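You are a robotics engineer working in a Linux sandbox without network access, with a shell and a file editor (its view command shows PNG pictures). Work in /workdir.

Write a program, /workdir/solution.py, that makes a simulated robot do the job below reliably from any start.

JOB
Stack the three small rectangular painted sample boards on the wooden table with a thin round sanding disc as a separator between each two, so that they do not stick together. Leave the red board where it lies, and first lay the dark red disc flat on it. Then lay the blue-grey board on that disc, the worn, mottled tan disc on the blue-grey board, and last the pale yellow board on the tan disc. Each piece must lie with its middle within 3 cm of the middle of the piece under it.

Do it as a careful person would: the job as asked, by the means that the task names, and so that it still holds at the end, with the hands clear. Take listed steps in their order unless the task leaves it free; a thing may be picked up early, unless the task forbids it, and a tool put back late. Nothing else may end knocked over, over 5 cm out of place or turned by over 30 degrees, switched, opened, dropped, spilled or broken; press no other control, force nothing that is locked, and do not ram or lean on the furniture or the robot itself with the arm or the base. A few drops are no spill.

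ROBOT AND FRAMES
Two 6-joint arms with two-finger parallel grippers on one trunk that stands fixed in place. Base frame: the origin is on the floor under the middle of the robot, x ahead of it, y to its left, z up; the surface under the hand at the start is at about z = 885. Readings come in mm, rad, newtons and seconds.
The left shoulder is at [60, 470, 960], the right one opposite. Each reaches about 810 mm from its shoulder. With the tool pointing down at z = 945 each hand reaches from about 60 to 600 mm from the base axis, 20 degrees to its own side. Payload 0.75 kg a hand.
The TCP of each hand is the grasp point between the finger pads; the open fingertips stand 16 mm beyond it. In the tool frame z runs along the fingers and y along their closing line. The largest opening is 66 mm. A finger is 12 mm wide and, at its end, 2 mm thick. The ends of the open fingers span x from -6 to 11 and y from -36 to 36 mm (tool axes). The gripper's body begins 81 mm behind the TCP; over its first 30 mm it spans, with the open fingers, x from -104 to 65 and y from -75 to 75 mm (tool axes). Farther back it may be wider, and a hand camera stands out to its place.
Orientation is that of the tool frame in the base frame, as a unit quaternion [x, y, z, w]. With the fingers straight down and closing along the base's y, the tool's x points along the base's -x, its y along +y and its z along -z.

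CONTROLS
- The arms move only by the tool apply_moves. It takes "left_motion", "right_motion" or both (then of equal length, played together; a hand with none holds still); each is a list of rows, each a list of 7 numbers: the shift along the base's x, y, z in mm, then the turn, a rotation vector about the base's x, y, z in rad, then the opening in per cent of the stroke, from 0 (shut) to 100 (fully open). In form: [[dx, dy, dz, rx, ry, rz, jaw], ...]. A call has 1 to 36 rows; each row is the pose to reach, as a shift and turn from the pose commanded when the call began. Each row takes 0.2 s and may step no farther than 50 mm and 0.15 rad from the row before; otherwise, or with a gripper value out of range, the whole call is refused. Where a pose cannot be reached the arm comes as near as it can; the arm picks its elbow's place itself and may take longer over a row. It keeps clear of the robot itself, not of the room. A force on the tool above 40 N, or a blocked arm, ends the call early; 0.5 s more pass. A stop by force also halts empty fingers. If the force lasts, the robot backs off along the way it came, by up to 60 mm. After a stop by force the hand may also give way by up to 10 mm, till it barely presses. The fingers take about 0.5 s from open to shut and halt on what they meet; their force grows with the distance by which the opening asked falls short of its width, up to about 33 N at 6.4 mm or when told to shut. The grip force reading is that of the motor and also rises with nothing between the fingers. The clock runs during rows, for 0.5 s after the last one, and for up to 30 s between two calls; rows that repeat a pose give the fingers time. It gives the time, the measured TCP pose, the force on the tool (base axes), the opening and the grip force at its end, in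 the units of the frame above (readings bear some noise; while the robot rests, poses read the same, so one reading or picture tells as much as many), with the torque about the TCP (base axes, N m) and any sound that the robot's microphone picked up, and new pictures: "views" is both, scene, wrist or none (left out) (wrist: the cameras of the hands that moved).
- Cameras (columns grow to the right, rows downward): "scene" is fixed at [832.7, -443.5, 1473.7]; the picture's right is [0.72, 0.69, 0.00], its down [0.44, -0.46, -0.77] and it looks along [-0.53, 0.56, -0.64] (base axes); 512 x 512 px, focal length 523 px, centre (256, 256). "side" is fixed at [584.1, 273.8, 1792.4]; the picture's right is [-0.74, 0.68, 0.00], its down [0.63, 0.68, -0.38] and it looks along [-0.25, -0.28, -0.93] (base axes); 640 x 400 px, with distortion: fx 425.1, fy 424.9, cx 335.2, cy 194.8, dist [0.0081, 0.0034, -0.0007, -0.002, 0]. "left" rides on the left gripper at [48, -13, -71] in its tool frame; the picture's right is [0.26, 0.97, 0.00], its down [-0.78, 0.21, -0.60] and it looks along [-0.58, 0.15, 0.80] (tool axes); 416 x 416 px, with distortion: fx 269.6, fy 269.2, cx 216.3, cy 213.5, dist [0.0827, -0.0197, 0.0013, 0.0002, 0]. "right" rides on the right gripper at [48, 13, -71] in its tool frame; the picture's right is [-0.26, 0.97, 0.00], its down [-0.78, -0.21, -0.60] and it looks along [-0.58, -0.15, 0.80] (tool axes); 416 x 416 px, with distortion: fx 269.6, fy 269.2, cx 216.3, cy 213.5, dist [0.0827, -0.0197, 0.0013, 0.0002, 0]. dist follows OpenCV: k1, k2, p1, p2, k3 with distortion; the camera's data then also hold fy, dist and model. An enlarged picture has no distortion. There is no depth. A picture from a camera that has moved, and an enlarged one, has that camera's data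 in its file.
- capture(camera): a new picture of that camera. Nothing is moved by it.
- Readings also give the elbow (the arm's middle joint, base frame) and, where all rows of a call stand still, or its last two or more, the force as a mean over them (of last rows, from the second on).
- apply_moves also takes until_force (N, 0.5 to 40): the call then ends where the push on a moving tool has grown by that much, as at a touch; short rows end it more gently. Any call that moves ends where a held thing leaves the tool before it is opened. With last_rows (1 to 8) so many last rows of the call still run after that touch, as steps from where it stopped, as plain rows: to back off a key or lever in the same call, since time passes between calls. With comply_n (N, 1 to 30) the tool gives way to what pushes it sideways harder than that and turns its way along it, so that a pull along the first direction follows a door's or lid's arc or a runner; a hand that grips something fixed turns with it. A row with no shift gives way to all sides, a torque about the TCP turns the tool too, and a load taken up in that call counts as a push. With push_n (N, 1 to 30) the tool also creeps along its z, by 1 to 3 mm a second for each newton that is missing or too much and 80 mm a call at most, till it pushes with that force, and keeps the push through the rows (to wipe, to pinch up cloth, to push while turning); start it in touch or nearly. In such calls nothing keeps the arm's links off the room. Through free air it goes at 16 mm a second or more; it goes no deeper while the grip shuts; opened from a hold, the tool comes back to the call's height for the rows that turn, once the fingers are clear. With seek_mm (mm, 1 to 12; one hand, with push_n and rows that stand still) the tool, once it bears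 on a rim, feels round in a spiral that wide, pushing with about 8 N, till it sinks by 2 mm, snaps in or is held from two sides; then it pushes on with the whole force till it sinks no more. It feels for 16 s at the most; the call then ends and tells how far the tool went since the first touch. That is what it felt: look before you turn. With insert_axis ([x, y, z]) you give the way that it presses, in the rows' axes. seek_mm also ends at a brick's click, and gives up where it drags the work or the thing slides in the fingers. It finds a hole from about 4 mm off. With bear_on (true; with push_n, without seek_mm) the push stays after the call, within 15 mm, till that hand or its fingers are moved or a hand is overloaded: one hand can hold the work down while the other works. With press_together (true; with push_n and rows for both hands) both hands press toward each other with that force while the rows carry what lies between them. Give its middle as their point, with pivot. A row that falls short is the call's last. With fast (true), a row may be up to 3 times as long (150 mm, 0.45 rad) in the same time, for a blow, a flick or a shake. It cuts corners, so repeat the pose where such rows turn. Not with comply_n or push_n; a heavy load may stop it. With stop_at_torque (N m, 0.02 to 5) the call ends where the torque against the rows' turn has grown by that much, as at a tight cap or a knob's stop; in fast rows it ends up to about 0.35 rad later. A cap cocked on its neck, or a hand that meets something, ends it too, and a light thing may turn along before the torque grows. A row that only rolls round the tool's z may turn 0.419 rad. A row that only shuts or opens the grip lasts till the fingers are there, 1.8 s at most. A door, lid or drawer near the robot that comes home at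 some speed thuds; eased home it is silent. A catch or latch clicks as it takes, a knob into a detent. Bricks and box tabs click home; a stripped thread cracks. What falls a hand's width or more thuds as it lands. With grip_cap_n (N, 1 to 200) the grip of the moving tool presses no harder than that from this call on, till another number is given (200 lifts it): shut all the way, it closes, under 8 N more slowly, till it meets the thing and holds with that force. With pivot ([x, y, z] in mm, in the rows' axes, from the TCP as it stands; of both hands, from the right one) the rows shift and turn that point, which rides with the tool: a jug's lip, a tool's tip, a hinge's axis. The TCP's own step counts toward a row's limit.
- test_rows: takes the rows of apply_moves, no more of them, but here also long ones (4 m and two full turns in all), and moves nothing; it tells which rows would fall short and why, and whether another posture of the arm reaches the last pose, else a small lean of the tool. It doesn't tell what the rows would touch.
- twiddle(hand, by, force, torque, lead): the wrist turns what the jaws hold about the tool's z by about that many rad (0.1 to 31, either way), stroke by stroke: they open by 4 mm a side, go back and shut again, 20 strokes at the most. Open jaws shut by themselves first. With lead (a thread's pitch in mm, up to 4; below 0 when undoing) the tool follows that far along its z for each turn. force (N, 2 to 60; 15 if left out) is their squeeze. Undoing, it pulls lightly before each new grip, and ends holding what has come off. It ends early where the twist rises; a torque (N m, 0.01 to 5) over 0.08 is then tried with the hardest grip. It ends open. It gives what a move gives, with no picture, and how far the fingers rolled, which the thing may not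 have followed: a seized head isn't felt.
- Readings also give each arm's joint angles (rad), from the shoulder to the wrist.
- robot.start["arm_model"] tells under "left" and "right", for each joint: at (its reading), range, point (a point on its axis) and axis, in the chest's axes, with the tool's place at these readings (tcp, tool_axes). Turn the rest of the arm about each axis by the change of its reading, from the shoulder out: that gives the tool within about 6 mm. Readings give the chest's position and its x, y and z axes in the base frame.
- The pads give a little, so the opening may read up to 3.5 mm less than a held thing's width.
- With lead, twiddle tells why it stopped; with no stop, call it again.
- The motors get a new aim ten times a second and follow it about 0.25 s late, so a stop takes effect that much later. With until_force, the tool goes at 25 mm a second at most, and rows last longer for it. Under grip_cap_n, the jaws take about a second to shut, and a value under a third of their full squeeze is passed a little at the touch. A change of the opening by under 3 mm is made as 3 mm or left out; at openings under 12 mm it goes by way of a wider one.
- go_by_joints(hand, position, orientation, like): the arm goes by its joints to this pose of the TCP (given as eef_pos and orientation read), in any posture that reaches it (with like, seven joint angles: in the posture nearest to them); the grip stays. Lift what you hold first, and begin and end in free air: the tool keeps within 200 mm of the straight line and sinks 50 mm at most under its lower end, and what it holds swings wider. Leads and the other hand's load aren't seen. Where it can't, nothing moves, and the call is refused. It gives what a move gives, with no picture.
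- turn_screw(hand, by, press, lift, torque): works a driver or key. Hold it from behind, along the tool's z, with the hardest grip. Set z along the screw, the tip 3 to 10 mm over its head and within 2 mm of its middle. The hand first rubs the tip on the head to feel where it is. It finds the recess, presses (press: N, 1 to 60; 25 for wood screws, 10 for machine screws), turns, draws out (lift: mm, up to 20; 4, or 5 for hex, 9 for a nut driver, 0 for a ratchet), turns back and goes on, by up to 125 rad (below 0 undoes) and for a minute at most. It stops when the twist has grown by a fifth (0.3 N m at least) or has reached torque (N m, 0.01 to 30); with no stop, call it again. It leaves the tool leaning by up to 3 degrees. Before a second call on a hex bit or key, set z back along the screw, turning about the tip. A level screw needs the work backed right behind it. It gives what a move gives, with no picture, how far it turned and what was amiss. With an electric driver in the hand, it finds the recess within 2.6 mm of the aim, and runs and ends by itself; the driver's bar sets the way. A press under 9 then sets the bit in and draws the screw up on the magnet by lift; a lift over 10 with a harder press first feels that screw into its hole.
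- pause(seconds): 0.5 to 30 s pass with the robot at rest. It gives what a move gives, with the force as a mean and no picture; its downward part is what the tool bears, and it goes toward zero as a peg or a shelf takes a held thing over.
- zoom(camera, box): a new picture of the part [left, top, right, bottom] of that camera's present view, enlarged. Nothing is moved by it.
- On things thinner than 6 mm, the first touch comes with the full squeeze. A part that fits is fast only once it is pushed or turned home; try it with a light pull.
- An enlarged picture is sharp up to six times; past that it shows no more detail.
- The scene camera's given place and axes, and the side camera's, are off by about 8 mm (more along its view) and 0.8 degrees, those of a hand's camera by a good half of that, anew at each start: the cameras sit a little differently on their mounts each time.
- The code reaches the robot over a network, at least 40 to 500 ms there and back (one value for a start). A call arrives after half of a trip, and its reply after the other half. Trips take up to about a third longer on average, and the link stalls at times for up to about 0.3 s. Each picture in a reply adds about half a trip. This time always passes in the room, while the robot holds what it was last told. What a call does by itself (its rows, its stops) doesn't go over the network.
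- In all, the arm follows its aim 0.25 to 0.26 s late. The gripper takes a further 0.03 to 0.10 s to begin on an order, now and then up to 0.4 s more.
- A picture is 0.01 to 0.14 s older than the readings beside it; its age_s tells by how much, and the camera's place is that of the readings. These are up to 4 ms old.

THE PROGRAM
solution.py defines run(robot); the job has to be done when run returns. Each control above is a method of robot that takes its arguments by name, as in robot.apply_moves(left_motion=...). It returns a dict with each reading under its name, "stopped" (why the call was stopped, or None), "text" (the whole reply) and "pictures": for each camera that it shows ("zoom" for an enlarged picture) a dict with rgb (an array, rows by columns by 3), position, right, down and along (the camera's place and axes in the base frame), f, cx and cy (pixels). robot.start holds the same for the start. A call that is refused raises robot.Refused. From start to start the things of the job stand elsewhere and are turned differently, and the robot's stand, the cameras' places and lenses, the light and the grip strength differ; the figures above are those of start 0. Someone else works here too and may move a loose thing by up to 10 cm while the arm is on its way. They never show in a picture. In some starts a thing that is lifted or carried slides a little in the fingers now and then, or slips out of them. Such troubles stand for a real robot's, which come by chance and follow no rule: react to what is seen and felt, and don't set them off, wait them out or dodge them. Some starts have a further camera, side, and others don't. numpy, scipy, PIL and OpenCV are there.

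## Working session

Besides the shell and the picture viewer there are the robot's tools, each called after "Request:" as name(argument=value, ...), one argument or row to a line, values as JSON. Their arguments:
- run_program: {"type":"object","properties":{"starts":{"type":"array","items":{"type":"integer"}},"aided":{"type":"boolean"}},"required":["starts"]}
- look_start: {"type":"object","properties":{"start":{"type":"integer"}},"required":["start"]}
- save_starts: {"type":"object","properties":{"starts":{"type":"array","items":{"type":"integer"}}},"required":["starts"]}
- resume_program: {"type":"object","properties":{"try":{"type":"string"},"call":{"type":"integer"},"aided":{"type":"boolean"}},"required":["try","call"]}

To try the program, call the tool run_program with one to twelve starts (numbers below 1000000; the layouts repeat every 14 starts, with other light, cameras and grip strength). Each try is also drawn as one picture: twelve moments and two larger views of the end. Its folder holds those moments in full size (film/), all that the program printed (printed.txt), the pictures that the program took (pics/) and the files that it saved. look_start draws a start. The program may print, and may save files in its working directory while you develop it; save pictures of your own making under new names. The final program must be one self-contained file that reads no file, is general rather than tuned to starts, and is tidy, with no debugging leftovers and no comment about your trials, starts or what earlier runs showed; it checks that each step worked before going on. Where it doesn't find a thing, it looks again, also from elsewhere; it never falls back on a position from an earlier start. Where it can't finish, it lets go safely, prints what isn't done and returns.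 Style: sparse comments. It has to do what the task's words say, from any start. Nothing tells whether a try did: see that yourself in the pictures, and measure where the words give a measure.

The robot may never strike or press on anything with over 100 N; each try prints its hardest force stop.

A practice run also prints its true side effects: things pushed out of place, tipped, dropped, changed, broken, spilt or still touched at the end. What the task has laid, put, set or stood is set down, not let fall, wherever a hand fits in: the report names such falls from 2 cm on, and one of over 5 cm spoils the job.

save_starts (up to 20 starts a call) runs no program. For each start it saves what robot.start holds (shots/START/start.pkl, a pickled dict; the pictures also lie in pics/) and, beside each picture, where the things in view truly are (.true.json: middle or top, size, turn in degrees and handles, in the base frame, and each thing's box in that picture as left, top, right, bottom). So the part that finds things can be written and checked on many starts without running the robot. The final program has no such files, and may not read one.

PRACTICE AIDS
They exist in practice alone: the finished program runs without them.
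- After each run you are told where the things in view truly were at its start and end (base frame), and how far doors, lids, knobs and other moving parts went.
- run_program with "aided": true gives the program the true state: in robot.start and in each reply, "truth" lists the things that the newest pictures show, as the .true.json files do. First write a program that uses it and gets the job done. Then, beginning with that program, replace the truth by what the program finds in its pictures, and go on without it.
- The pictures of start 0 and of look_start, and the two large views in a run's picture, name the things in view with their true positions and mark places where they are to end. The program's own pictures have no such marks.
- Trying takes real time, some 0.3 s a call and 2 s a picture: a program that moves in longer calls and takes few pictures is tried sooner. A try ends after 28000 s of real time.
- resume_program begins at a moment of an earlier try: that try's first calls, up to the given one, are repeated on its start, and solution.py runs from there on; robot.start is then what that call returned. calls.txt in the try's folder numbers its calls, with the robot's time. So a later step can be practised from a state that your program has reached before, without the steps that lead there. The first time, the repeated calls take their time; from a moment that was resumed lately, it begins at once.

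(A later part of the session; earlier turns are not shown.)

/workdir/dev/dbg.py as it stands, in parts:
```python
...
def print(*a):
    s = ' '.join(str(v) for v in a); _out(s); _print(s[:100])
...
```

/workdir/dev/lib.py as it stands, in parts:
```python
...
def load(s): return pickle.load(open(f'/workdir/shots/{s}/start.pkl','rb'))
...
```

```bash
cd /workdir && cat src/b_arm.py
```

```text
JOINTS = [0, 1, 3, 4, 5, 6]
STROKE = 66.0
TIP = 16.0
FINGERTIP = np.array([3.6, 0, TIP])
PRESS_FORCE = 7.0
STIFFNESS = 1.5
SAG = 0.049
PRESS_TILT, GRIP_TILT = np.radians([65, 28])


class Trouble(Exception):
    """A step did not work."""


def grip_frame(side, tilt, heading):
    """Fingers along heading and tilted down by tilt, one above the other."""
    along = flat(heading) * np.cos(tilt) - UP * np.sin(tilt)
    closing = side * (flat(heading) * np.sin(tilt) + UP * np.cos(tilt))
    return Rot.from_matrix(np.column_stack([np.cross(closing, along), closing, along]))


class Hand:
    """One arm. Its poses are readings plus the error that its camera last showed."""

    def __init__(self, robot, name):
        self.robot, self.name = robot, name
        self.side = 1 if name == "left" else -1
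        start = robot.start
        model = start["arm_model"][name]
        origin, chest = np.array(start["chest position"]), np.array(start["chest axes"])
        self.at = np.array(model["at"])[JOINTS]
        self.limits = np.array(model["range"])[JOINTS]
        self.joint_points = origin + np.array(model["point"])[JOINTS] @ chest
        self.joint_axes = unit(np.array(model["axis"])[JOINTS] @ chest)
        self.tool = Pose(origin + np.array(model["tcp"]) @ chest,
                         Rot.from_matrix((np.array(model["tool_axes"]) @ chest).T))
        self.lead = np.zeros(6)
        self.jaw = 100.0
        self.empty = None
        self.grip = None
        self.way_out = []
        self.forget_error()
        self.read(start)
        self.aim, self.sink = self.p, 0.0
        camera = View(start["pictures"][name])
        camera.find_wood()
        self.wood = camera.wood
        self.mount = (self.R.inv().apply(camera.pos - self.p), camera.axes @ self.R.as_matrix())
        self.mount_known = False

    def forget_error(self):
        self.error = Pose(np.zeros(3), Rot.identity())

    def read(self, reply):
        self.reading = Pose(np.array(reply[self.name + "_eef_pos"], float),
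                            Rot.from_quat(reply[self.name + "_orientation"]))
        self.q = np.array(reply[self.name + "_joint angles"], float)[JOINTS]
        self.width = reply[self.name + "_width"]
        self.squeeze = reply[self.name + "_finger_force"]
        self.force = np.array(reply[self.name + "_wrist_force"], float)

    @property
    def p(self):
        return self.reading.p + self.error.p

    @property
    def R(self):
        return self.error.R * self.reading.R

    @property
    def held(self):
        return Pose(self.p + self.R.apply(self.grip.p), self.R * self.grip.R)

    def lower_finger(self, depth, jaw):
        """The point on the lower finger's face, depth behind its tip, in tool axes."""
        return np.array([3.6, -self.side * (jaw / 200 * STROKE + 0.05 * depth), TIP - depth])

    def on_lower_finger(self, point, depth, tilt, heading, jaw):
        """The waypoint that puts that point of the lower finger at a given point."""
        R = grip_frame(self.side, tilt, heading)
        return point - R.apply(self.lower_finger(depth, jaw)), R, jaw

    def forward(self, q):
        turn, shift, axes, points = np.eye(3), np.zeros(3), [], []
        for axis, point, angle in zip(self.joint_axes, self.joint_points, q - self.at):
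            axes.append(turn @ axis)
            points.append(turn @ point + shift)
            step = cv2.Rodrigues(axes[-1] * angle)[0]
            turn, shift = step @ turn, step @ (shift - points[-1]) + points[-1]
        p = turn @ self.tool.p + shift
        jacobian = np.vstack([np.cross(axes, p - np.array(points)).T, 200 * np.array(axes).T])
        return Pose(p, Rot.from_matrix(turn) * self.tool.R), jacobian

    def inverse(self, goal, q):
        for _ in range(40):
            pose, jacobian = self.forward(q)
            miss = np.r_[goal.p - pose.p, 200 * (goal.R * pose.R.inv()).as_rotvec()]
            if np.linalg.norm(miss) < 0.1:
                break
            step = np.linalg.solve(jacobian.T @ jacobian + 25 * np.eye(6), jacobian.T @ miss)
            q = q + step / max(1, np.abs(step).max() / 0.3)
        return q, np.linalg.norm(miss)

    def reaches(self, p, R, elbow=0.6):
        """Whether the pose lies well clear of joint limits, a straight elbow and a straight wrist."""
        q, miss = self.inverse(Pose(p, R), np.array([1.1, 0.3, 1.7, -0.7, 1.2, 0.0]))
        inside = np.all((q > self.limits[:, 0] + 0.12) & (q < self.limits[:, 1] - 0.12))
        return miss < 1 and inside and q[2] > elbow and q[4] > 0.35

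    def rows(self, way, step, turn):
        """Rows through the waypoints (p, R, jaw). The aim makes up for friction and sag."""
        here = Pose(self.p, self.R)
        model = self.forward(self.q)[0]
        origin = self.forward(self.q + self.lead)[0]
        p0, R0, q, lead, last = here.p, here.R, self.q, self.lead, np.zeros(7)
        to_reading = self.error.R.inv()
        for p1, R1, jaw in way:
            spin = (R1 * R0.inv()).as_rotvec()
            n = int(max(1, np.ceil(np.linalg.norm(p1 - p0) / step), np.ceil(np.linalg.norm(spin) / turn)))
            for share in np.arange(1, n + 1) / n:
                p, R = p0 + share * (p1 - p0), Rot.from_rotvec(share * spin) * R0
                goal = Pose(model.p + p - here.p, to_reading * R * self.reading.R.inv() * model.R)
                q_next, miss = self.inverse(goal, q)
                if miss > 5:
                    raise Trouble(f"the {self.name} hand cannot reach {np.round(p)}")
                radius = gap(goal.p, self.joint_points[0])
                lag = np.array([3.5, 6 + 0.027 * radius, 7, 4, 3, 4]) / 1000
                lead = np.clip(lead + 6 * (q_next - q), -lag, lag)
                aim = self.forward(q_next + lead)[0]
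                droop = SAG * (radius - gap(model.p, self.joint_points[0]))
                row = np.r_[aim.p - origin.p + droop * UP, (aim.R * origin.R.inv()).as_rotvec(), jaw]
                change = np.r_[(row - last)[:6], 0]
                # A stretched arm that moves fast reads its own friction as a collision.
                haste = abs(q_next[2] - q[2]) / np.clip(0.12 * q_next[2] - 0.06, 0.03, 0.2)
                extra = int(max(np.linalg.norm(change[:3]) / 42, np.linalg.norm(change[3:]) / 0.13, haste))
                for k in range(extra, -1, -1):
                    yield row - change * k / (extra + 1), lead
                q, last = q_next, row
            p0, R0 = p1, R1

    def play(self, rows):
        motion = [[float(v) for v in row] for row in rows]
        try:
            reply = self.robot.apply_moves(**{self.name + "_motion": motion}, views="none")
        except self.robot.Refused as refusal:
            raise Trouble(f"a move was refused: {refusal}") from refusal
        self.read(reply)
        self.jaw = motion[-1][6]
        if reply["stopped"]:
            self.lead = np.zeros(6)
            raise Trouble(f"the {self.name} hand was stopped: {reply['stopped']}")

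    def follow(self, way, step=20.0, turn=0.08):
        plan = list(self.rows(way, step, turn))
        base = np.zeros(7)
        for first in range(0, len(plan), 36):
            part = plan[first:first + 36]
            back = Rot.from_rotvec(base[3:6]).inv()
            self.lead = part[-1][1]
            self.play([[*(row[:3] - base[:3]), *(Rot.from_rotvec(row[3:6]) * back).as_rotvec(), row[6]]
                       for row, _ in part])
            base = part[-1][0]

    def go(self, p, R=None, jaw=None, step=20.0, within=None):
        R, jaw = self.R if R is None else R, self.jaw if jaw is None else jaw
        self.follow([(p, R, jaw)], step)
        for _ in range(3 if within else 0):
            if np.linalg.norm(p - self.p) < within and (R * self.R.inv()).magnitude() < 0.025:
                break
            self.follow([(p, R, jaw)], 8.0)

    def park(self):
        self.forget_error()
        self.follow([(np.array([*self.p[:2], max(self.p[2], 975)]), self.R, self.jaw),
                     (np.array([215.0, 250.0 * self.side, 1040.0]), grip_frame(self.side, PRESS_TILT, 0), 100)])

    def withdraw(self):
        """Backs out from whatever the fingers are at, and parks."""
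        way, self.way_out, self.grip = self.way_out, [], None
        if way:
            self.follow(way, 8.0)
        self.park()

    def set_jaw(self, *openings):
        self.play([[0, 0, 0, 0, 0, 0, jaw] for jaw in openings])

    def shut_empty(self):
        self.set_jaw(0, 0)
        self.empty = (self.width, self.squeeze)

    def holds(self):
        return self.width > self.empty[0] + 0.35 or self.squeeze > 1.2 * self.empty[1]

    def press_frame(self, points, elbow, across=None):
        """A frame in which the fingertips reach all these points, or None. It may have to head across a push."""
        options = np.radians([(65, 0), (58, -15), (52, -20), (75, 15)]) * [1, self.side]
        if across is not None:
            options[:, 1] = (np.arctan2(across[1], across[0]) + self.side * np.pi / 3) % np.pi - np.pi / 2
            options[:, 1] -= self.side * np.pi / 3
        for tilt, heading in options:
            R = grip_frame(self.side, tilt, heading)
            if all(self.reaches(point - R.apply(FINGERTIP), R, elbow) for point in points):
                return R
        return None

    def press(self, z):
        """Lowers the fingertips, expected to touch with the TCP at z, till they stop following."""
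        self.follow([(np.array([*self.p[:2], z + 9]), self.R, 0)], 5.0)
        short = 0.0
        while self.p[2] > z - 16:
            before = self.p[2]
            self.follow([(self.p - 4 * UP, self.R, 0)], 4.0)
            sunk = before - self.p[2]
            log("press", self.p[2] - z, self.force)
            short = short + 4 - sunk if sunk < 3 else 0.0
            if short > 4.5 and sunk < 1.5:
                self.aim, self.sink = self.p - short * UP, 12.0
                return
        raise Trouble("the fingertips found nothing to press on")

    def steer(self, aims, step):
        """Moves the aim, which in contact lies off the hand's pose, through these points."""
        self.follow([(self.p + aim - self.aim, self.R, self.jaw) for aim in aims], step)
        self.aim = aims[-1]

    def drag(self, goal):
        """Draws the pressing fingertips level to a point, keeping their push about steady."""
        stages = int(np.ceil((gap(goal, self.p) - 3) / 55))
        for left in range(stages, 0, -1):
            way = (goal - self.p) * [1, 1, 0] / left
            self.steer([self.p + way + 3 * unit(way) - self.sink * UP], 12.0 if np.linalg.norm(way) > 30 else 6.0)
            log("drag", self.p, "strain", self.aim - self.p, self.force)
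            self.sink = np.clip(self.sink + np.clip(0.7 * (PRESS_FORCE - self.force[2]) / STIFFNESS, -5, 5), 5, 24)

    def skim(self, goal):
        """Raises the pressing fingertips just clear, moves them level to a point and comes away."""
        start = self.p + 2.5 * UP
        self.steer([start], 4.0)
        self.go(start, step=4, within=1.5)
        log("skim from", self.p - start)
        end = np.array([*goal[:2], start[2]])
        self.follow([(end, self.R, 0)], 5.0)
        log("skim to", self.p - end, self.force)
        back = end + 12 * unit(start - end) + 3 * UP
        self.follow([(back, self.R, 0), (back + 50 * UP, self.R, 0)], 10.0)

    def let_up(self):
        self.steer([self.p - 0.5 * self.sink * UP, self.p + 12 * UP, self.p + 50 * UP], 14.0)

    def view(self, picture=None):
        """The hand camera's picture, placed by the hand's pose."""
        if picture is None:
            picture = self.robot.capture(camera=self.name)["pictures"][self.name]
        view = View(picture)
        view.wood = self.wood
        if not self.mount_known and self.width > 60:
            view.pos, view.axes = self.mount
            light = np.clip((view.tone[..., 2] - view.wood[2] + 1.2) / 0.6, 0, 1).astype(np.float32)
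            x, support = fit(view, [finger_outline(self.width) + (light,)], view.pos,
                             (4, 4, 4, 0.005, 0.005, 0.005), (35, 25, 12, 6, 3, 2))
            if support[0] > 0.8:
                self.mount = (view.pos - x[:3], view.axes @ Rot.from_rotvec(x[3:]).as_matrix())
                self.mount_known = True
        view.pos = self.p + self.R.apply(self.mount[0])
        view.axes = self.mount[1] @ self.R.as_matrix().T
        return view

    def correct(self, x):
        """Takes in a fit by which the world seemed moved by x about the TCP."""
        back = Rot.from_rotvec(x[3:]).inv()
        self.error = Pose(self.error.p - back.apply(x[:3]), back * self.error.R)


def fit_widely(view, things, others, pivot, spread):
    """Fits pieces and other contours, as one body, from several first guesses."""
    contours = [outline(piece, pose) + (view.unlike(piece),) for piece, pose in things] + others
    shares = np.array([1.0] * len(things) + [0.5] * len(others))
    tries = []
    for start in [np.zeros(3)] + [k * 1.2 * spread[0] * axis for axis in view.axes[:2] for k in (-1, 1)]:
        x, _ = fit(view, contours, pivot, spread, (40, 28, 16, 8), np.r_[start, 0, 0, 0])
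        tuned = [outline(piece, pose) + (view.unlike(piece, face_tone(view, piece, moved(pose, x, pivot))),)
                 for piece, pose in things]
        x, support = fit(view, tuned + others, pivot, spread, (12, 7, 4, 2.5, 2), x)
        tries.append((shares @ support - 0.01 * np.sum((x / spread) ** 2), x, support))
    return max(tries, key=lambda t: t[0])[1:]
```

```bash
cd /workdir && sed -n 1,330p src/c_job.py
```

```text
OVERHANG = 43.0
DEPTH = 33.0
SHORT = 8.0
GOOD, ALLOWED = 25.0, 29.0
TRIES = 12
INWARD = flat(0)


def chord(piece, pose, direction):
    """From the middle to the rim along a direction."""
    if piece.round:
        return piece.length / 2
    d = np.abs(unit(pose.R.inv().apply(direction)[:2])) + 1e-6
    return min(piece.length / 2 / d[0], piece.width / 2 / d[1])


def extent(piece, pose, direction):
    return float(((outline(piece, pose)[0] - pose.p) @ direction).max())


def outside(piece, pose, points):
    """How far points lie outside a flat piece (below 0: inside), seen from above."""
    local = ((points - pose.p) @ pose.R.as_matrix())[..., :2]
    if piece.round:
        return np.linalg.norm(local, axis=-1) - piece.length / 2
    d = np.abs(local) - [piece.length / 2, piece.width / 2]
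    return np.linalg.norm(np.maximum(d, 0), axis=-1) + np.minimum(d.max(-1), 0)


def level(count):
    """The height of the top of so many pieces in the stack."""
    return TABLE + sum(piece.thick for piece in ORDER[:count])


def leave_tilt(piece):
    """A disc clings to a flat finger, and a board shoots off a steep one."""
    return np.radians(46 if piece.round else 32)


def find(view, piece, z, near=None, radius=None):
    for guess, score in candidates(view, piece, z, near, radius):
        if score < 0.4:
            break
        scale = view.focal[0] / np.linalg.norm(guess.p - view.pos)
        pose, support = settle(view, piece, guess, (6, 6, 0, 0, 0, 0.08), max(5, 6 * scale))
        log("   find", piece.name, float(score), support)
        if score > 0.62 or support > 0.5:
            return pose
    return None


class Job:
    def __init__(self, robot):
        self.robot = robot
        self.hands = [Hand(robot, "left"), Hand(robot, "right")]
        self.scene_shift = np.zeros(3)
        self.scene = None
        self.edge = None
        self.poses = {}
        self.strokes = dict.fromkeys(ORDER, 0)
        self.lifted = set()
        self.stacked = 1

    # Seeing

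    def overview(self):
        self.scene = View(self.robot.capture(camera="scene")["pictures"]["scene"])
        self.scene.pos += self.scene_shift
        self.scene.find_wood()

    def close_up(self, *points, margin=115.0):
        scene = self.scene
        uv = scene.project(np.array(points))
        half = margin * scene.focal[0] / ((points[0] - scene.pos) @ scene.axes[2])
        size = min(np.ptp(uv, axis=0).max() + 2 * half, scene.size.min())
        corner = np.clip((uv.min(0) + uv.max(0) - size) / 2, 0, scene.size - size)
        box = [int(v) for v in (*corner, *(corner + size))]
        view = View(self.robot.zoom(camera="scene", box=box)["pictures"]["zoom"])
        view.pos += self.scene_shift
        view.wood = scene.wood
        return view

    def views(self):
        """The last overview, then a new one, the side camera and each hand's from above."""
        yield self.scene
        yield self.close_up(np.array([450.0, 50, TABLE]), margin=360)
        if "side" in self.robot.start["pictures"]:
            view = View(self.robot.capture(camera="side")["pictures"]["side"])
            view.find_wood()
            yield view
        for hand in self.hands:
            hand.go(np.array([340.0, 290 * hand.side, 1130]), grip_frame(hand.side, PRESS_TILT, 0), 100)
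            view = hand.view()
            hand.park()
            yield view

    def search(self, piece, z):
        return next(filter(None, (find(view, piece, z) for view in self.views())), None)

    def look(self, piece, near, radius, hand=None):
        """Finds a piece close to a point, failing that with the hand's camera."""
        pose = find(self.close_up(near, margin=85 + radius), piece, near[2], near, radius)
        if pose is None and hand is not None:
            pose = find(hand.view(), piece, near[2], near, radius)
            log("   wrist look", poses={piece: pose})
        return pose

    def calibrate(self):
        """Brings the fixed camera's idea of the table into line with the sizes and the hands."""
        starts = [(hand.view(self.robot.start["pictures"][hand.name]), hand.p) for hand in self.hands]
        for hand in self.hands:
            hand.park()
        self.overview()

        def in_sight():
            found = ((piece, find(self.scene, piece, TABLE + piece.thick)) for piece in ORDER)
            return [(piece, pose) for piece, pose in found if pose is not None]

        heights, shifts = [], []
        for piece, pose in in_sight():
            loose, support = settle(self.close_up(pose.p), piece, pose, (30, 30, 30, 0.06, 0.06, 0.08), 16)
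            log("height", piece.name, pose.p[2] - loose.p[2], support)
            if support > 0.6:
                heights.append(pose.p[2] - loose.p[2])
        self.scene_shift = np.median(heights or [0]) * UP
        self.scene.pos += self.scene_shift
        things = in_sight()
        for view, pivot in starts:
            shown = [(piece, pose) for piece, pose in things if view.shows(view.project(pose.p), 30)]
            if shown:
                x, support = fit_widely(view, shown, [], pivot, (18, 18, 5, 0.04, 0.04, 0.04))
                log("start fit", x[:3], np.degrees(x[3:]), support)
                if sum(support) > 1.0:
                    shifts.append(x[:3] * [1, 1, 0])
        if shifts:
            self.scene_shift += np.mean(shifts, axis=0)
        log("shift", self.scene_shift)

    def survey_edge(self):
        """Finds the table's front edge, first roughly and then in a close-up of each half."""
        self.overview()
        lines = (find_table_edge(view, np.array([305, 40, TABLE]), 115, 340, 0.5) for view in self.views())
        rough = next(filter(None, lines), None)
        if rough is None:
            raise Trouble("the table's front edge is not in sight")
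        xs = []
        for y in (-140, 140):
            view = self.close_up(on_edge(rough, y - 140), on_edge(rough, y + 140), margin=15)
            xs.append(on_edge(find_table_edge(view, on_edge(rough, y), 18, 140, 0.25) or rough, y)[0])
        self.edge = (np.mean(xs), (xs[1] - xs[0]) / 280)
        log("edge", rough[0], 1000 * rough[1], self.edge[0], 1000 * self.edge[1])

    def inside_edge(self, point):
        return point[0] - on_edge(self.edge, point[1])[0]

    def room(self, piece, point):
        """From a point to the nearest of the other pieces."""
        return min(outside(other, pose, point) for other, pose in self.poses.items() if other != piece)

    def overlap(self, piece, pose):
        """How far a piece reaches over the stack, seen from above."""
        points = np.vstack([outline(piece, pose)[0], pose.p])
        return -min(outside(other, self.poses[other], points).min() for other in ORDER[:self.stacked])

    def on_stack(self, piece):
        return piece in self.lifted and piece in self.poses and self.overlap(piece, self.poses[piece]) > 0

    def review(self):
        """Finds the loose pieces and the top of the stack, and counts what is stacked."""
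        self.overview()
        for piece in ORDER[self.stacked:]:
            pose = self.search(piece, TABLE + piece.thick)
            if pose is not None:
                self.poses[piece] = pose
            else:
                self.poses.pop(piece, None)
        top, piece = ORDER[self.stacked - 1:self.stacked + 1]
        if self.on_stack(piece):
            pose = find(self.scene, top, level(self.stacked))
            log("covered top", poses={top: pose})
            if pose is not None and gap(pose.p, self.poses[piece].p) > 45 and gap(pose.p, self.poses[top].p) > 25:
                self.move_stack(pose)
        else:
            pose = self.search(top, level(self.stacked))
            if pose is None:
                raise Trouble(f"the {top.name} is not in sight")
            self.move_stack(pose)
        if piece in self.poses:
            self.inspect(piece)
        log("review", poses=self.poses)

    def inspect(self, piece):
        """Takes a close look at the next piece, and counts it if it lies well on the stack."""
        top, seen = ORDER[self.stacked - 1], self.poses[piece]
        if not self.on_stack(piece):
            self.poses[piece] = self.look(piece, seen.p, 20) or seen
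            return
        view = self.close_up(seen.p, self.poses[top].p)
        if top.round:
            # A board can take the disc under it along.
            under = self.poses[top]
            rim = outline(top, under)
            bare = outside(piece, seen, rim[0]) > 0
            contour = tuple(v[bare] for v in rim) + (view.unlike(top),)
            x, support = fit(view, [contour], under.p, (8, 8, 0, 0, 0, 0), (30, 20, 10, 5, 3))
            log("under", x[:3], support, poses={top: moved(under, x, under.p)})
            if support[0] > 0.3:
                self.poses[top] = moved(under, x, under.p)
        pose = find(view, piece, level(self.stacked + 1), seen.p, 40)
        log("laid", pose and pose.p - self.poses[top].p, poses={piece: pose})
        off = np.inf if pose is None else gap(pose.p, self.poses[top].p)
        if off > 38:
            pose = settle(view, piece, seen, (12, 12, 8, 0.12, 0.12, 0.08), 16)[0]
            log("off", pose.p - self.poses[top].p, self.overlap(piece, pose), poses={piece: pose})
        self.poses[piece] = pose if self.overlap(piece, pose) > 0 else seen
        if off < GOOD or (off < ALLOWED and self.plan_shove(piece) is None):
            self.stacked += 1

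    def move_stack(self, pose):
        top = ORDER[self.stacked - 1]
        for piece in ORDER[:self.stacked - 1]:
            self.poses[piece] = self.poses[piece]._replace(p=self.poses[piece].p + pose.p - self.poses[top].p)
        self.poses[top] = pose

    # Sliding

    def pick_heading(self, piece, pose):
        normal = -np.arctan(self.edge[1])
        if piece.round:
            return normal
        x = pose.R.apply([1, 0, 0])
        skew = (np.arctan2(x[1], x[0]) - normal + np.pi / 4) % (np.pi / 2) - np.pi / 4
        return normal + np.clip(skew, -0.25, 0.25)

    def rest_inside(self, piece, pose):
        """How far inside the edge the middle stays when the piece overhangs."""
        return max(20.0, chord(piece, pose, flat(self.pick_heading(piece, pose))) - OVERHANG)

    def slide_route(self, hand, piece):
        pose = self.poses[piece]
        rim = outline(piece, pose)[0][::2] - pose.p
        others = [(other, where) for other, where in self.poses.items() if other != piece]

        def cost(route):
            path = polyline(np.array([pose.p] + route), 12.0)[0]
            length = np.cumsum(np.linalg.norm(np.diff(path, axis=0, prepend=[pose.p]), axis=1))
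            squeeze = 0.0
            for other, where in others:
                now = outside(other, where, pose.p + rim).min()
                room = outside(other, where, path[:, None] + rim).min(axis=1)
                squeeze += np.maximum(np.minimum(20, now + 0.2 * length - 2) - room, 0).sum()
            return length[-1] + 0.35 * abs(hand.side * route[-1][1] - 190) + 12 * squeeze, squeeze

        inside = self.rest_inside(piece, pose)
        goals = [on_edge(self.edge, y) + [inside, 0, piece.thick]
                 for y in hand.side * np.r_[np.clip(hand.side * pose.p[1], 0, 255), 0:256:15]]
        routes = [[goal] for goal in goals]
        best = min(routes, key=cost)
        if cost(best)[1] > 3:
            vias = [pose.p + r * flat(a) for r in (45, 90, 150) for a in np.arange(0, 6.28, np.pi / 6)]
            routes += [[via, goal] for via in vias for goal in goals[::2]
                       if self.inside_edge(via) > 40 and -260 < via[1] < 360]
            best = min(routes, key=cost)
        return best

    def at_edge(self, hand, piece, slack=9):
        pose = self.poses[piece]
        return self.inside_edge(pose.p) < self.rest_inside(piece, pose) + slack and -45 < hand.side * pose.p[1] < 270 + slack

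    def align(self, hand, piece):
        """Corrects the hand's pose by what its camera shows of a piece and of the table's edge."""
        pose, view = self.poses[piece], hand.view()
        line = edge_line(self.edge, pose.p[1] - 220, pose.p[1] + 220)
        clear = (outside(piece, pose, line[0]) > 6) & view.shows(view.project(line[0]), -40)
        edge = [tuple(v[clear] for v in line) + (view.not_table(),)] if clear.sum() > 5 else []
        x, support = fit_widely(view, [(piece, pose)], edge, hand.p, (10, 10, 10, 0.05, 0.05, 0.05))
        if support[0] < 0.45:
            raise Trouble(f"the {hand.name} camera does not show the {piece.name}")
        hand.correct(x)
        log("wrist", hand.error.p, np.degrees(hand.error.R.as_rotvec()), support)

    def touch_down(self, hand, piece, spot, R):
        """Presses the shut fingertips on a spot on or beside the piece, if that still lies where it did."""
        pose = self.poses[piece]
        tcp = spot - R.apply(FINGERTIP)
        over = tcp + (pose.p[2] - spot[2]) * UP
        near_rim = outside(piece, pose, spot) > -25
        watch = pose.p - R.apply([-15, 0, 95]) if near_rim else over + 50 * UP
        hand.follow([(watch + 20 * UP, R, 100), (watch, R, 100)])
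        now = self.look(piece, pose.p, 25, hand)
        log("hover", hand.p - tcp, poses={piece: now})
        if now is None or gap(now.p, pose.p) > 10:
            raise Trouble(f"the {piece.name} has moved")
        if near_rim:
            self.align(hand, piece)
        hand.shut_empty()
        hand.go(over + 22 * UP, R, within=2.5 if near_rim else 4)
        hand.press(tcp[2])

    def plan_stroke(self, hand, piece):
        """The spot to press on, the hand's frame, and the way that the piece goes in one stroke."""
        pose = self.poses[piece]
        route = self.slide_route(hand, piece)
        back = unit(pose.p - route[0])
        plans = [(pose.p + max(14, 30 - self.inside_edge(pose.p)) * INWARD, route)]
        if gap(pose.p, route[0]) > 110:
            plans.append((pose.p - (chord(piece, pose, back) - 28) * back, [pose.p - 75 * back]))
        if self.strokes[piece] >= (1 if piece.round else 3):
            behind = pose.p + (chord(piece, pose, back) + 9) * back - piece.thick * UP
            if self.room(piece, behind) > 12:
                plans.insert(0, (behind, route[:1]))
        for elbow in (1.05, 0.7):
            for spot, way in plans:
                R = hand.press_frame([spot] + [point + spot - pose.p for point in way], elbow)
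                if R is not None:
                    return spot, R, way
        raise Trouble(f"the {hand.name} hand cannot reach the {piece.name}")

    def slide(self, hand, piece):
        """One stroke toward the front edge. If the fingertips slip on the face, later ones go behind the rim."""
        pose = self.poses[piece]
        spot, R, way = self.plan_stroke(hand, piece)
        log("stroke", spot - pose.p, way)
        self.touch_down(hand, piece, spot, R)
        self.strokes[piece] += 1
        hold = (pose.p - hand.p) * [1, 1, 0]
        spare = np.clip(self.inside_edge(pose.p) - self.inside_edge(way[-1]), 0, 20)
        for point in way[:-1] + [way[-1] + spare * INWARD]:
```

```bash
cd /workdir && sed -n 330,600p src/c_job.py; cat dev/dbg.py dev/build.sh dev/show.sh dev/score.py dev/hook_mislay.py
```

```text
        for point in way[:-1] + [way[-1] + spare * INWARD]:
            hand.drag(point - hold)
        expected = np.array([*(hand.p + hold)[:2], pose.p[2]])
        now = self.look(piece, expected + 0.08 * (pose.p - expected), 40, hand)
        log("dragged", expected, poses={piece: now})
        if now is None:
            raise Trouble(f"the {piece.name} did not follow the fingertips")
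        # However much the piece seems to lag, its middle must stay on the table.
        need = self.inside_edge(now.p) - self.inside_edge(way[-1])
        rest = -np.clip(need + 2, 0, spare + 16) * INWARD
        hand.drag(hand.p + rest)
        hand.let_up()
        hand.forget_error()
        self.poses[piece] = now._replace(p=now.p + 0.9 * rest)

    def shoves(self, piece):
        """Pushes that mend a piece resting askew on the stack, as (cost, point on the rim, direction, length).

        It goes home if it is well on the top piece, and otherwise off to the side.
        """
        pose, top = self.poses[piece], self.poses[ORDER[self.stacked - 1]]
        x, off = pose.R.apply([1, 0, 0]), gap(pose.p, top.p)
        for turn in np.arange(0, 360, 15 if piece.round else 90):
            way = flat(np.arctan2(x[1], x[0]) + np.radians(turn))
            rim = np.array([*pose.p[:2], TABLE]) - chord(piece, pose, way) * way
            pushes = []
            for length in np.arange(-8, 160, 2.0):
                finger, end = rim + (length - 6) * way, pose._replace(p=pose.p + length * way)
                if self.room(piece, finger) < 8 or self.inside_edge(finger) < 8:
                    break
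                if gap(end.p, top.p) + 5 < off < 85:
                    pushes.append((max(8, gap(end.p, top.p)) + 0.05 * length + 300 * (off > 60), rim, way, length))
                elif self.overlap(piece, end) < -10 and way @ (pose.p - top.p) > -15 and self.inside_edge(end.p) > 25:
                    pushes.append((100 + length, rim, way, length))
            if pushes:
                yield min(pushes, key=lambda push: push[0])

    def plan_shove(self, piece):
        for _, rim, way, length in sorted(self.shoves(piece), key=lambda push: push[0]):
            start, end = rim - 14 * way, rim + (length - 5) * way
            for elbow in (1.05, 0.7):
                for hand in self.hands:
                    R = hand.press_frame([start, end], elbow, across=way)
                    if R is not None:
                        return hand, R, start, end
        return None

    def shove(self, hand, piece, R, start, end):
        """Pushes a piece by its rim with the fingers' upright side: pressing on it would drag the stack."""
        log("shove", hand.name, start, end, np.degrees(np.arctan2(*R.apply(UP)[1::-1])))
        self.touch_down(hand, piece, start, R)
        hand.skim(end - R.apply(FINGERTIP))

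    # Picking and laying

    def pick(self, hand, piece):
        """Lifts the overhang on the lower finger, pivoting on the far end, and shuts the jaws."""
        pose = self.poses[piece]
        heading = self.pick_heading(piece, pose)
        ahead = flat(heading)

        def near_end(pose):
            return pose.p - chord(piece, pose, ahead) * ahead - piece.thick * UP

        hand.error = Pose(np.array([-3.0, 0, -7]), Rot.from_rotvec(0.05 * np.cross(UP, ahead)))
        p, R, _ = hand.on_lower_finger(near_end(pose) - 48 * ahead + 38 * UP, DEPTH, GRIP_TILT, heading, 100)
        p = p + R.apply([16, 0, 0])
        hand.follow([(p + 30 * UP, R, 100), (p, R, 100)])
        pose = self.look(piece, pose.p, 30)
        log("at edge", pose and self.inside_edge(pose.p), poses={piece: pose})
        if pose is None:
            raise Trouble(f"the {piece.name} is not at the edge")
        self.poses[piece] = pose
        if not self.at_edge(hand, piece, 13):
            raise Trouble(f"the {piece.name} does not overhang enough")
        near = near_end(pose)
        depth = min(DEPTH, (-self.inside_edge(near) - 9) / np.cos(GRIP_TILT))
        self.align(hand, piece)

        def under(forward, height, jaw=100):
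            return hand.on_lower_finger(near + forward * ahead + height * UP, depth, GRIP_TILT, heading, jaw)

        behind = under(-depth - 20, -4)
        hand.go(*behind, step=14, within=3)
        hand.way_out = [behind]
        hand.go(*under(0, -11), step=8, within=2)
        hand.way_out.insert(0, under(0, -11))
        self.lifted.add(piece)
        span = chord(piece, pose, ahead) + extent(piece, pose, ahead)
        height = span * np.sin(GRIP_TILT) + 5 - (STROKE - piece.thick) / 2 * np.cos(GRIP_TILT)
        hand.follow([under(2, 10), under(span - np.sqrt(span ** 2 - height ** 2) + 2, height)], 7.0)
        log("lifted", truth=piece)
        hand.set_jaw(85, 70, 55, 40, 25, 0, 0)
        hand.way_out = []
        log("shut", hand.width, hand.squeeze, hand.empty, "depth", depth, truth=piece)
        if not hand.holds():
            raise Trouble(f"the jaws missed the {piece.name}")
        tipped = Rot.from_rotvec(GRIP_TILT * np.cross(UP, ahead)) * pose.R
        middle = [3.6, hand.side * piece.thick / 2, TIP - depth + chord(piece, pose, ahead)]
        hand.grip = Pose(np.array(middle), R.inv() * tipped)

    def see_held(self, hand, piece, view, slid=False):
        """Corrects the hand's pose and its grip by the piece that it holds."""
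        guess = hand.held
        x, support = fit_widely(view, [(piece, guess)], [], guess.p, (12, 12, 12, 0.06, 0.06, 0.08))
        pose = moved(guess, x, guess.p)
        log("held", x[:3], np.degrees(x[3:]), support, hand.width, hand.squeeze, poses={piece: pose})
        if not hand.holds():
            raise Trouble(f"the {piece.name} has slipped out")
        if support[0] < 0.45:
            raise Trouble(f"the {piece.name} is not seen in the hand")
        normal = pose.R.apply(UP)
        lean = Rot.from_rotvec(np.cross(guess.R.apply(UP), normal))
        miss = pose.p - hand.p - (lean * hand.R).apply(hand.grip.p)
        if slid or np.linalg.norm(np.cross(miss, normal)) > 11:
            miss = normal * (miss @ normal)
        hand.error = Pose(hand.error.p + miss, lean * hand.error.R)
        hand.grip = Pose(hand.R.inv().apply(pose.p - hand.p), hand.R.inv() * pose.R)

    def floor(self, points):
        """The height of the table or the stack under each point."""
        heights = np.full(len(points), TABLE)
        for piece in ORDER[:self.stacked]:
            heights[outside(piece, self.poses[piece], points) < 0] = self.poses[piece].p[2]
        return heights

    def above(self, hand, piece, target, heading, height=None):
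        """The hand's pose that holds the piece a little short of the target.

        Its far end is so high above the target, or else it just touches what is under it.
        """
        R = grip_frame(hand.side, GRIP_TILT, heading)
        middle = target - SHORT * flat(heading)
        rim = outline(piece, Pose(np.zeros(3), R * hand.grip.R))[0]
        face = middle + np.vstack([k * rim for k in np.linspace(1, 0.5, 16)])
        rise = ((self.floor(face) if height is None else target[2] + height) - face[:, 2]).max()
        return middle + rise * UP + R.apply([0, hand.side * piece.thick, 0] - hand.grip.p), R

    def lay_heading(self, hand, piece, target):
        for heading in -hand.side * np.radians([0, 12, 24, 36, 48]):
            leave = hand.on_lower_finger(target - 62 * flat(heading) + 28 * UP, DEPTH, leave_tilt(piece), heading, 90)
            if hand.reaches(*self.above(hand, piece, target, heading, 15)) and hand.reaches(*leave[:2]):
                return heading
        raise Trouble(f"the {hand.name} hand cannot reach the stack")

    def carry(self, hand, piece):
        """Brings the piece over the stack, looking at both on the way. Gives the heading."""
        top = ORDER[self.stacked - 1]
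        hand.follow([(hand.p + 12 * UP + 6 * INWARD, hand.R, 0), (hand.p + 14 * UP + 25 * INWARD, hand.R, 0)], 10.0)
        self.see_held(hand, piece, self.close_up(hand.held.p), slid=True)
        for short in (85, 120, 150):
            target = self.poses[top].p
            heading = self.lay_heading(hand, piece, target)
            p, R = self.above(hand, piece, target - short * flat(heading), heading, 18)
            hand.follow([(hand.p + max(0, p[2] - hand.p[2]) * UP, hand.R, 0), (p, R, 0)], 18.0)
            pose = self.look(top, target, 20) or self.look(top, target, 115)
            log("target", poses={top: pose})
            if pose is not None:
                self.move_stack(pose)
                if gap(pose.p, target) < 15:
                    break
        else:
            raise Trouble(f"the {top.name} is not seen where it lay")
        hand.go(*self.above(hand, piece, pose.p, heading, 14), step=14, within=4)
        self.see_held(hand, piece, self.close_up(hand.held.p))
        return heading

    def aim(self):
        """The middle of the top piece, drawn a little toward that of the lowest so that errors do not add up."""
        top = self.poses[ORDER[self.stacked - 1]].p
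        return top + np.clip(0.4 * (self.poses[RED_BOARD].p - top), -6, 6) * [1, 1, 0]

    def lay(self, hand, piece, target, heading):
        """Sets the far end down, opens, and lowers the near end on the lower finger."""
        ahead = flat(heading)
        p, R = self.above(hand, piece, target, heading)
        hand.go(p + 6 * UP, R, step=6, within=2.5)
        hand.go(p - 1.5 * UP, R, step=4)
        log("down", np.degrees(heading), hand.p - p, truth=piece)
        half = chord(piece, hand.grip, UP)
        depth = float(np.clip(TIP - hand.grip.p[2] + half, 8, 45))
        hand.set_jaw(22, 34, 46, 58, 70, 80, 90)
        log("opened", "depth", depth, truth=piece)
        hand.grip = None
        end = target - (half + 2) * ahead + (8 + depth * np.sin(leave_tilt(piece))) * UP
        p, R, _ = hand.on_lower_finger(end, depth, leave_tilt(piece), heading, 90)
        hand.way_out = [(p - (depth + 25) * ahead + 12 * UP, R, 90)]
        log("lower by", p - hand.p)
        hand.follow([(p, R, 90)], 5.0, 0.04)
        log("low", hand.p - p, truth=piece)
        hand.follow([(p - (depth + 14) * ahead, R, 90)], 4.0)
        log("back", hand.p - p, truth=piece)
        hand.follow([(p - (depth + 26) * ahead + 14 * UP, R, 90), (p - (depth + 33) * ahead + 60 * UP, R, 90)], 14.0)
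        hand.way_out = []

    def put_aside(self, hand, piece):
        """Lays what the hand holds on the nearest clear patch of the table."""
        here = hand.held.p
        spots = [np.array([self.edge[0] + x, hand.side * y, TABLE])
                 for x in range(70, 200, 20) for y in range(0, 300, 20)]
        spot = min(spots, key=lambda spot: gap(spot, here) + 20 * max(0, 85 - self.room(piece, spot)))
        heading = self.lay_heading(hand, piece, spot)
        hand.go(*self.above(hand, piece, spot, heading, level(self.stacked) - TABLE + 14), step=14)
        self.lay(hand, piece, spot, heading)

    def stack(self, hand, piece):
        if not self.at_edge(hand, piece):
            self.slide(hand, piece)
        if self.at_edge(hand, piece):
            self.pick(hand, piece)
            heading = self.carry(hand, piece)
            self.lay(hand, piece, self.aim(), heading)

    def get_clear(self, hand, piece):
        """Puts down what the hand still holds and takes it out of the way."""
        for _ in range(3):
            try:
                if hand.grip is not None and hand.holds():
                    self.put_aside(hand, piece)
                hand.withdraw()
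                return
            except Trouble as trouble:
                print(f"While getting clear: {trouble}.")
        raise Trouble(f"the {hand.name} hand cannot get clear")

    def attempt(self, piece):
        hand, push = self.hands[0 if self.poses[piece].p[1] > 40 else 1], None
        if self.on_stack(piece):
            plan = self.plan_shove(piece)
            if plan is None:
                raise Trouble(f"the {piece.name} lies askew on the stack and cannot be pushed into place")
            hand, *push = plan
        try:
            if push:
                self.shove(hand, piece, *push)
            else:
                self.stack(hand, piece)
        except Trouble as trouble:
            print(f"While at the {piece.name}: {trouble}.")
        self.get_clear(hand, piece)

    def work(self):
        self.calibrate()
        self.survey_edge()
        self.review()
        tries = dict.fromkeys(ORDER, 0)
        while self.stacked < len(ORDER):
            piece = ORDER[self.stacked]
            if piece not in self.poses:
                raise Trouble(f"the {piece.name} is not in sight")
            if tries[piece] == TRIES:
                raise Trouble(f"the {piece.name} could not be laid in {TRIES} tries")
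            tries[piece] += 1
            self.attempt(piece)
            self.review()


def run(robot):
    job = Job(robot)
    try:
        job.work()
    except Trouble as trouble:
        print(f"Stopped: {trouble}. Not stacked: {', '.join(piece.name for piece in ORDER[job.stacked:])}.")
        return
    for lower, upper in zip(ORDER, ORDER[1:]):
        off = gap(job.poses[lower].p, job.poses[upper].p)
        print(f"The {upper.name} lies {off:.0f} mm from the middle of the {lower.name}"
              + (": too far." if off > 30 else "."))


# ---- development tail
_R = {}
_NAMES = dict(zip(ORDER, ['brick', 'new', 'slate', 'used', 'straw']))
np.set_printoptions(precision=1, suppress=True, linewidth=220)
def _true(piece):
    for t in _R.get('truth') or []:
        if t['name'].startswith(_NAMES[piece]): return t
def _box(piece):
    v = _R['job'].scene; c = np.array(_true(piece)['centre']); h = [h for h in _R['job'].hands if h.p[2] < 1020]
    c = h[0].p + [35, 0, -20] if h else c
    uv = v.project(c); half = 120 * v.focal[0] / np.linalg.norm(c - v.pos)
    k = np.clip(uv - half, 0, v.size - 2 * half)
    return [int(x) for x in (*k, *(k + 2 * half))]
_init = Job.__init__
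def _job_init(self, robot):
    _init(self, robot); _R['job'] = self
Job.__init__ = _job_init
def _fmt(a):
    if isinstance(a, float): return f'{a:.2f}'
    if isinstance(a, (list, tuple)): return '(' + ' '.join(_fmt(v) for v in a) + ')'
    return str(a)
_DEEP = False
def _out(s):
    with open('log.txt', 'a') as f: f.write(s + '\n')
_print = print
def print(*a):
    s = ' '.join(str(v) for v in a); _out(s); _print(s[:100])
def log(*a, poses=None, truth=None):
    out = f"[{_R['n']} {_R.get('clock', 0):.0f}s] " + ' '.join(_fmt(v) for v in a)
    if truth is not None and _R.get("aided") and _DEEP:
        _R['robot'].zoom(camera='scene', box=_box(truth)); t = _true(truth)
        out += f" TRUE {t and (t['centre'], t['yaw'], t['tilt'])}"
    for piece, pose in (poses or {}).items():
        t = _true(piece)
        if pose is None: out += f' {_NAMES[piece]}=None'; continue
        c = pose.p - pose.R.apply([0, 0, piece.thick / 2]); tilt = np.degrees(np.arccos(min(1, pose.R.apply(UP)[2])))
        out += f" {_NAMES[piece]}={c}" + (f" tilt {tilt:.0f}" if tilt > .5 else '') + (f" err{c - t['centre']} y{t['yaw']:.0f} t{t['tilt']}" if t else '')
    _out(out)
class _Spy:
    def __init__(s, r): s._r = r; s.start = r.start; s.Refused = r.Refused
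    def __getattr__(s, k):
        f = getattr(s._r, k)
        def g(**kw):
            _R['n'] += 1
            o = f(**kw)
            if o.get('truth') is not None: _R['truth'] = o['truth']
            if 'clock' in o: _R['clock'] = o['clock']
            if o.get('stopped'): _out('STOPPED ' + o['stopped'])
            for line in o['text'].split('\n'):
                if 'reach' in line or 'sound' in line or 'thud' in line: print('NOTE', _R['n'], line)
            return o
        return g
_run = run
def run(robot):
    _R.update(n=0, robot=_Spy(robot), aided='truth' in robot.start, truth=robot.start.get('truth'))
    _run(_R['robot'])
#!/bin/bash
cd /workdir
cat src/a_vision.py src/b_arm.py src/c_job.py dev/dbg.py > solution.py
python3 -c "import runpy; runpy.run_path('solution.py')"
#!/bin/bash
# show.sh run-prefix pattern
for d in /workdir/runs/$1*; do echo "== $d"; f=$d/log.txt; [ -f $f ] || f=$d/printed.txt; grep -E "$2" $f | grep -v '   find' | cut -c1-${W:-190}; done
import sys,re,glob,numpy as np
for d in sorted(glob.glob(f'/workdir/runs/{sys.argv[1]}_*')):
    L=open(d+'/log.txt').read() if glob.glob(d+'/log.txt') else ''
    laid=re.findall(r'laid (\[.*?\]|None)',L)
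    print(d.split('/')[-1], ' '.join(re.sub(r'\s+',' ',x) for x in laid), 'strokes',L.count(' stroke '),'edge',re.findall(r'at edge (\d+)',L))

# dev hook: mis-lay each piece once, by an offset chosen from the start's numbers
_lay = Job.lay
_done = set()
def _bad_lay(self, hand, piece, target, heading):
    if piece not in _done and gap(target, self.aim()) < 1:
        _done.add(piece)
        rng = np.random.default_rng(int(abs(self.scene_shift[0]) * 1000) % 9973 + len(_done))
        a = rng.choice(ANGLES); r = rng.uniform(*RANGE)
        off = r * flat(np.radians(a)); log('MISLAY', piece.name, off)
        target = target + off
        hand.go(*self.above(hand, piece, target, heading, 14), step=14, within=4)
    _lay(self, hand, piece, target, heading)
Job.lay = _bad_lay
_review = Job.review
def _rev(self):
    _review(self)
    if _R['aided']: log('  TRUE', self.stacked, *[np.array((_true(p) or {}).get('centre')) for p in ORDER[:self.stacked + 1]])
Job.review = _rev
TRIES = 5
```

```bash
cd /workdir && cat dev/mk_bench.py dev/t_bench.py dev/t_b2.py dev/new_fit.py dev/sheet.py; ls runs | tail -30; nproc
```

```text
import sys,re,os; sys.path.insert(0,'/workdir/dev')
from lib import *
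exec(open('/workdir/src/a_vision.py').read()+open('/workdir/src/b_arm.py').read()+open('/workdir/src/c_job.py').read())
def log(*a,**k): pass
N=dict(zip(['brick','new','slate','used','straw'],ORDER)); num=lambda s:[float(x) for x in re.findall(r'-?\d+\.?\d*',s)]
cases=[]
for d in sorted(sum((glob.glob(f'/workdir/runs/{k}_*') for k in sys.argv[1:]),[])):
    L=open(d+'/log.txt').read().split('\n'); calls=[l.split() for l in open(d+'/calls.txt')]
    sh=num([l for l in L if ' shift ' in l][0].split('shift')[1])[:3]
    e=num([l for l in L if '] edge ' in l][0].split('edge')[1]); edge=(e[2],e[3]/1000)
    pics=sorted(glob.glob(d+'/pics/*.png')); pics=[p[:-4] for p in pics if not os.path.basename(p).startswith('000')]
    shots=[int(c[0]) for c in calls if c[3] in ('capture','zoom')]
    if len(pics)!=len(shots): print('skip',d,len(pics),len(shots)); continue
    P=dict(zip(shots,pics))
    full=View(pic([p for p in pics if 'scene' in p][0])); full.find_wood()
    for i,l in enumerate(L):
        m=re.match(r'\[(\d+) .*at edge [\d.]+ (\w+)=\[(.*?)\]',l)
        if not m or int(m[1])+1 not in P or not re.search('left|right',P[int(m[1])+1]): continue
        n,piece=int(m[1]),N[m[2]]; c=np.array(num(m[3]))+UP*piece.thick/2
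        z=View(pic(P[n])); z.wood=full.wood; z.pos+=sh; pose=find(z,piece,c[2],c,20)
        side=P[n+1].split('_')[-1]; w0=View(pic(d+'/pics/000_'+side)); w0.find_wood()
        got=num(L[i+1].split('wrist')[1]) if ' wrist ' in L[i+1] else None
        cases.append(dict(pic=P[n+1],wood=w0.wood,piece=ORDER.index(piece),p=pose.p,q=pose.R.as_quat(),edge=edge,side=side,got=got))
pickle.dump(cases,open('/workdir/dev/bench.pkl','wb')); print(len(cases))
for side in ('left','right'):
    G=np.array([c['got'][:7] for c in cases if c['got'] and c['side']==side]); print(side,G.mean(0).round(1),G.std(0).round(1),G.min(0),G.max(0))
import sys,re,os,time; sys.path.insert(0,'/workdir/dev')
from lib import *
from multiprocessing import Pool
cv2.setNumThreads(1)
exec(open('/workdir/src/a_vision.py').read()+open('/workdir/src/b_arm.py').read()+open('/workdir/src/c_job.py').read())
old=fit_widely
exec(open('/workdir/dev/new_fit.py').read())
cases=pickle.load(open('/workdir/dev/bench.pkl','rb'))
def align(view,tcp,piece,pose,edge,f):
    line=edge_line(edge,pose.p[1]-220,pose.p[1]+220)
    clear=(outside(piece,pose,line[0])>6)&view.shows(view.project(line[0]),-40)
    e=[tuple(v[clear] for v in line)+(view.not_table(),)] if clear.sum()>5 else []
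    return f(view,[(piece,pose)],e,tcp,(10,10,10,.05,.05,.05))
def one(k):
    c=cases[k]; piece=ORDER[c['piece']]; pose=Pose(c['p'],Rot.from_quat(c['q']))
    if not c['got']: return None
    v=View(pic(c['pic'])); v.wood=c['wood']; s=1 if c['side']=='left' else -1
    ax=Rot.from_matrix([[.26*s,.97,0],[-.78,.21*s,-.6],[-.58,.15*s,.8]]).as_matrix(); R=v.axes.T@ax
    mount=np.array([48,-13*s,-71.]); tcp=v.pos-R@mount
    def place(tcp,R): v.pos=tcp+R@mount; v.axes=ax@R.T
    def apply(tcp,R,x): b=Rot.from_rotvec(x[3:]).inv(); return tcp-b.apply(x[:3]),b.as_matrix()@R
    tcp=tcp+c['got'][:3]; R=Rot.from_rotvec(np.radians(c['got'][3:6])).as_matrix()@R
    place(tcp,R); x,sup=align(v,tcp,piece,pose,c['edge'],old); tcp,R=apply(tcp,R,x)
    rng=np.random.default_rng(k); out=[]
    for _ in range(6):
        d=rng.normal(size=6)*[9,12,7,.04,.045,.06]*SCALE
        t1,R1=tcp+d[:3],Rot.from_rotvec(d[3:]).as_matrix()@R; place(t1,R1); row=[]
        for f in (old,fit_widely):
            t=time.process_time(); x,sup=align(v,t1,piece,pose,c['edge'],f); t2,R2=apply(t1,R1,x)
            row+=[np.linalg.norm(t2-tcp),sup[0],time.process_time()-t]
        out.append(row+[c['piece'],k])
    return out
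SCALE=float(sys.argv[1])
with Pool(os.cpu_count()) as p: A=np.array(sum(filter(None,p.map(one,range(len(cases)))),[]))
for name,j in (('old',0),('new',3)):
    ok=A[:,j+1]>=.45; print(name,len(A),'good',np.sum(ok&(A[:,j]<5)),'5-9',np.sum(ok&(A[:,j]>=5)&(A[:,j]<9)),'wrong',np.sum(ok&(A[:,j]>=9)),'refused',np.sum(~ok),'t',A[:,j+2].mean().round(2))
print(A[(A[:,3]>=7)][:,3:].round(2))
import sys; sys.argv=[0,'1.2']+sys.argv[1:]
src=open('/workdir/dev/t_bench.py').read().split("SCALE=float")[0]
src=src.replace("    rng=np.random","    ref=(tcp,R,sup)\n    rng=np.random").replace("        out.append(row","""        if row[3]>9 and k not in SH:
            im=cv2.resize(v.rgb,None,fx=1.2,fy=1.2).clip(0,255).astype(np.uint8)[...,::-1].copy()
            for (t_,R_),col in (((tcp,R),(0,255,0)),((t2,R2),(0,0,255))):
                place(t_,R_)
                for u,w in v.project(np.vstack([outline(piece,pose)[0],edge_line(c['edge'],pose.p[1]-220,pose.p[1]+220)[0]])): cv2.circle(im,(int(u*1.2),int(w*1.2)),1,col,-1)
            cv2.putText(im,f'{k} {row[3]:.0f} ref{np.round(ref[2],2)} got{np.round(sup,2)}',(4,16),0,.5,(255,255,255),1); SH[k]=im; print(k,d.round(2),(t2-tcp).round(1))
        out.append(row""")
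SH={}; SCALE=1.2; exec(src)
for k in map(int,sys.argv[2:]): one(k)
ims=list(SH.values())
while len(ims)%3: ims.append(ims[0]*0)
cv2.imwrite('/workdir/view/a.png',np.vstack([np.hstack(ims[i:i+3]) for i in range(0,len(ims),3)]))
def fit_widely(view, things, others, pivot, spread):
    """Fits pieces and other contours, as one body, from the first guesses that match their colours best."""
    contours = [outline(piece, pose) + (view.unlike(piece),) for piece, pose in things] + others
    shares = np.array([1.0] * len(things) + [0.5] * len(others))
    draws = np.random.default_rng(0).normal(size=(3000, 6))
    guesses = 1.3 * draws * spread
    turns = Rot.from_rotvec(guesses[:, 3:]).as_matrix()
    match = -0.01 * np.sum(draws ** 2, axis=1)
    for share, (points, _, outs, unlike) in zip(shares, contours):
        inner, outer = (view.project(pivot + guesses[:, None, :3] + (points + k * outs - pivot)[::3] @ turns.swapaxes(1, 2))
                        for k in (-7, 7))
        match += share * np.mean((sample(unlike, outer) - sample(unlike, inner)) * view.shows(outer), axis=1)
    tries = []
    for start in [np.zeros(6), *guesses[np.argsort(-match)[:5]]]:
        x, _ = fit(view, contours, pivot, spread, (28, 16, 8), start)
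        tuned = [outline(piece, pose) + (view.unlike(piece, face_tone(view, piece, moved(pose, x, pivot))),)
                 for piece, pose in things]
        x, support = fit(view, tuned + others, pivot, spread, (12, 7, 4, 2.5, 2), x)
        tries.append((shares @ support - 0.005 * np.sum((x / spread) ** 2), x, support))
    return max(tries, key=lambda t: t[0])[1:]
import sys,glob,cv2,numpy as np,os
# usage: sheet.py run_prefix [pattern ...] -> view/a.png
run=sorted(glob.glob(f'/workdir/runs/{sys.argv[1]}*'))[-1] if sys.argv[1]!='last' else sorted(glob.glob('/workdir/runs/*'))[-1]
size=int(os.environ.get('S',384)); cols=int(os.environ.get('C',4))
fs=[]
for pat in sys.argv[2:]: fs+=sorted(glob.glob(f'{run}/{pat}' if '/' in pat else f'{run}/pics/{pat}.png'))
ims=[]
for f in fs:
    im=cv2.imread(f); k=size/max(im.shape[:2]); im=cv2.resize(im,None,fx=k,fy=k,interpolation=cv2.INTER_AREA)
    im=(255*(im/255.)**0.75).astype(np.uint8)
    im=np.pad(im,((0,size-im.shape[0]),(0,size-im.shape[1]),(0,0))); cv2.putText(im,os.path.basename(f)[:-4],(4,14),0,.5,(0,255,0),1); ims.append(im)
while len(ims)%cols: ims.append(np.zeros_like(ims[0]))
cv2.imwrite('/workdir/view/a.png',np.vstack([np.hstack(ims[i:i+cols]) for i in range(0,len(ims),cols)]))
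021_start210013
021_start280001
021_start350002
021_start420003
021_start490004
021_start560005
021_start630006
021_start700008
021_start770009
021_start840010
021_start910011
021_start980012
022_start210013
023_start210013
024_start210013
025_start210013
026_start2002
026_start210013
026_start490004
026_start910011
027_start210013
027_start280001
027_start350002
027_start490004
028_start210013
028_start280001
028_start490004
029_start210013
029_start280001
029_start490004
2
```

```bash
cd /workdir && python3 - <<'E'
import pickle,cv2,numpy as np
C=pickle.load(open('dev/bench.pkl','rb')); print(len(C))
ims=[]
for c in C[::3][:24]:
    im=cv2.resize(cv2.imread(c['pic']+'.png'),(260,260),interpolation=cv2.INTER_AREA); im=(255*(im/255.)**0.75).astype(np.uint8)
    cv2.putText(im,c['pic'].split('/')[3][4:]+' '+c['side'],(4,14),0,.45,(0,255,0),1); ims.append(im)
while len(ims)%6: ims.append(ims[0]*0)
cv2.imwrite('view/a.png',np.vstack([np.hstack(ims[i:i+6]) for i in range(0,len(ims),6)]))
E
```

```text
73
```

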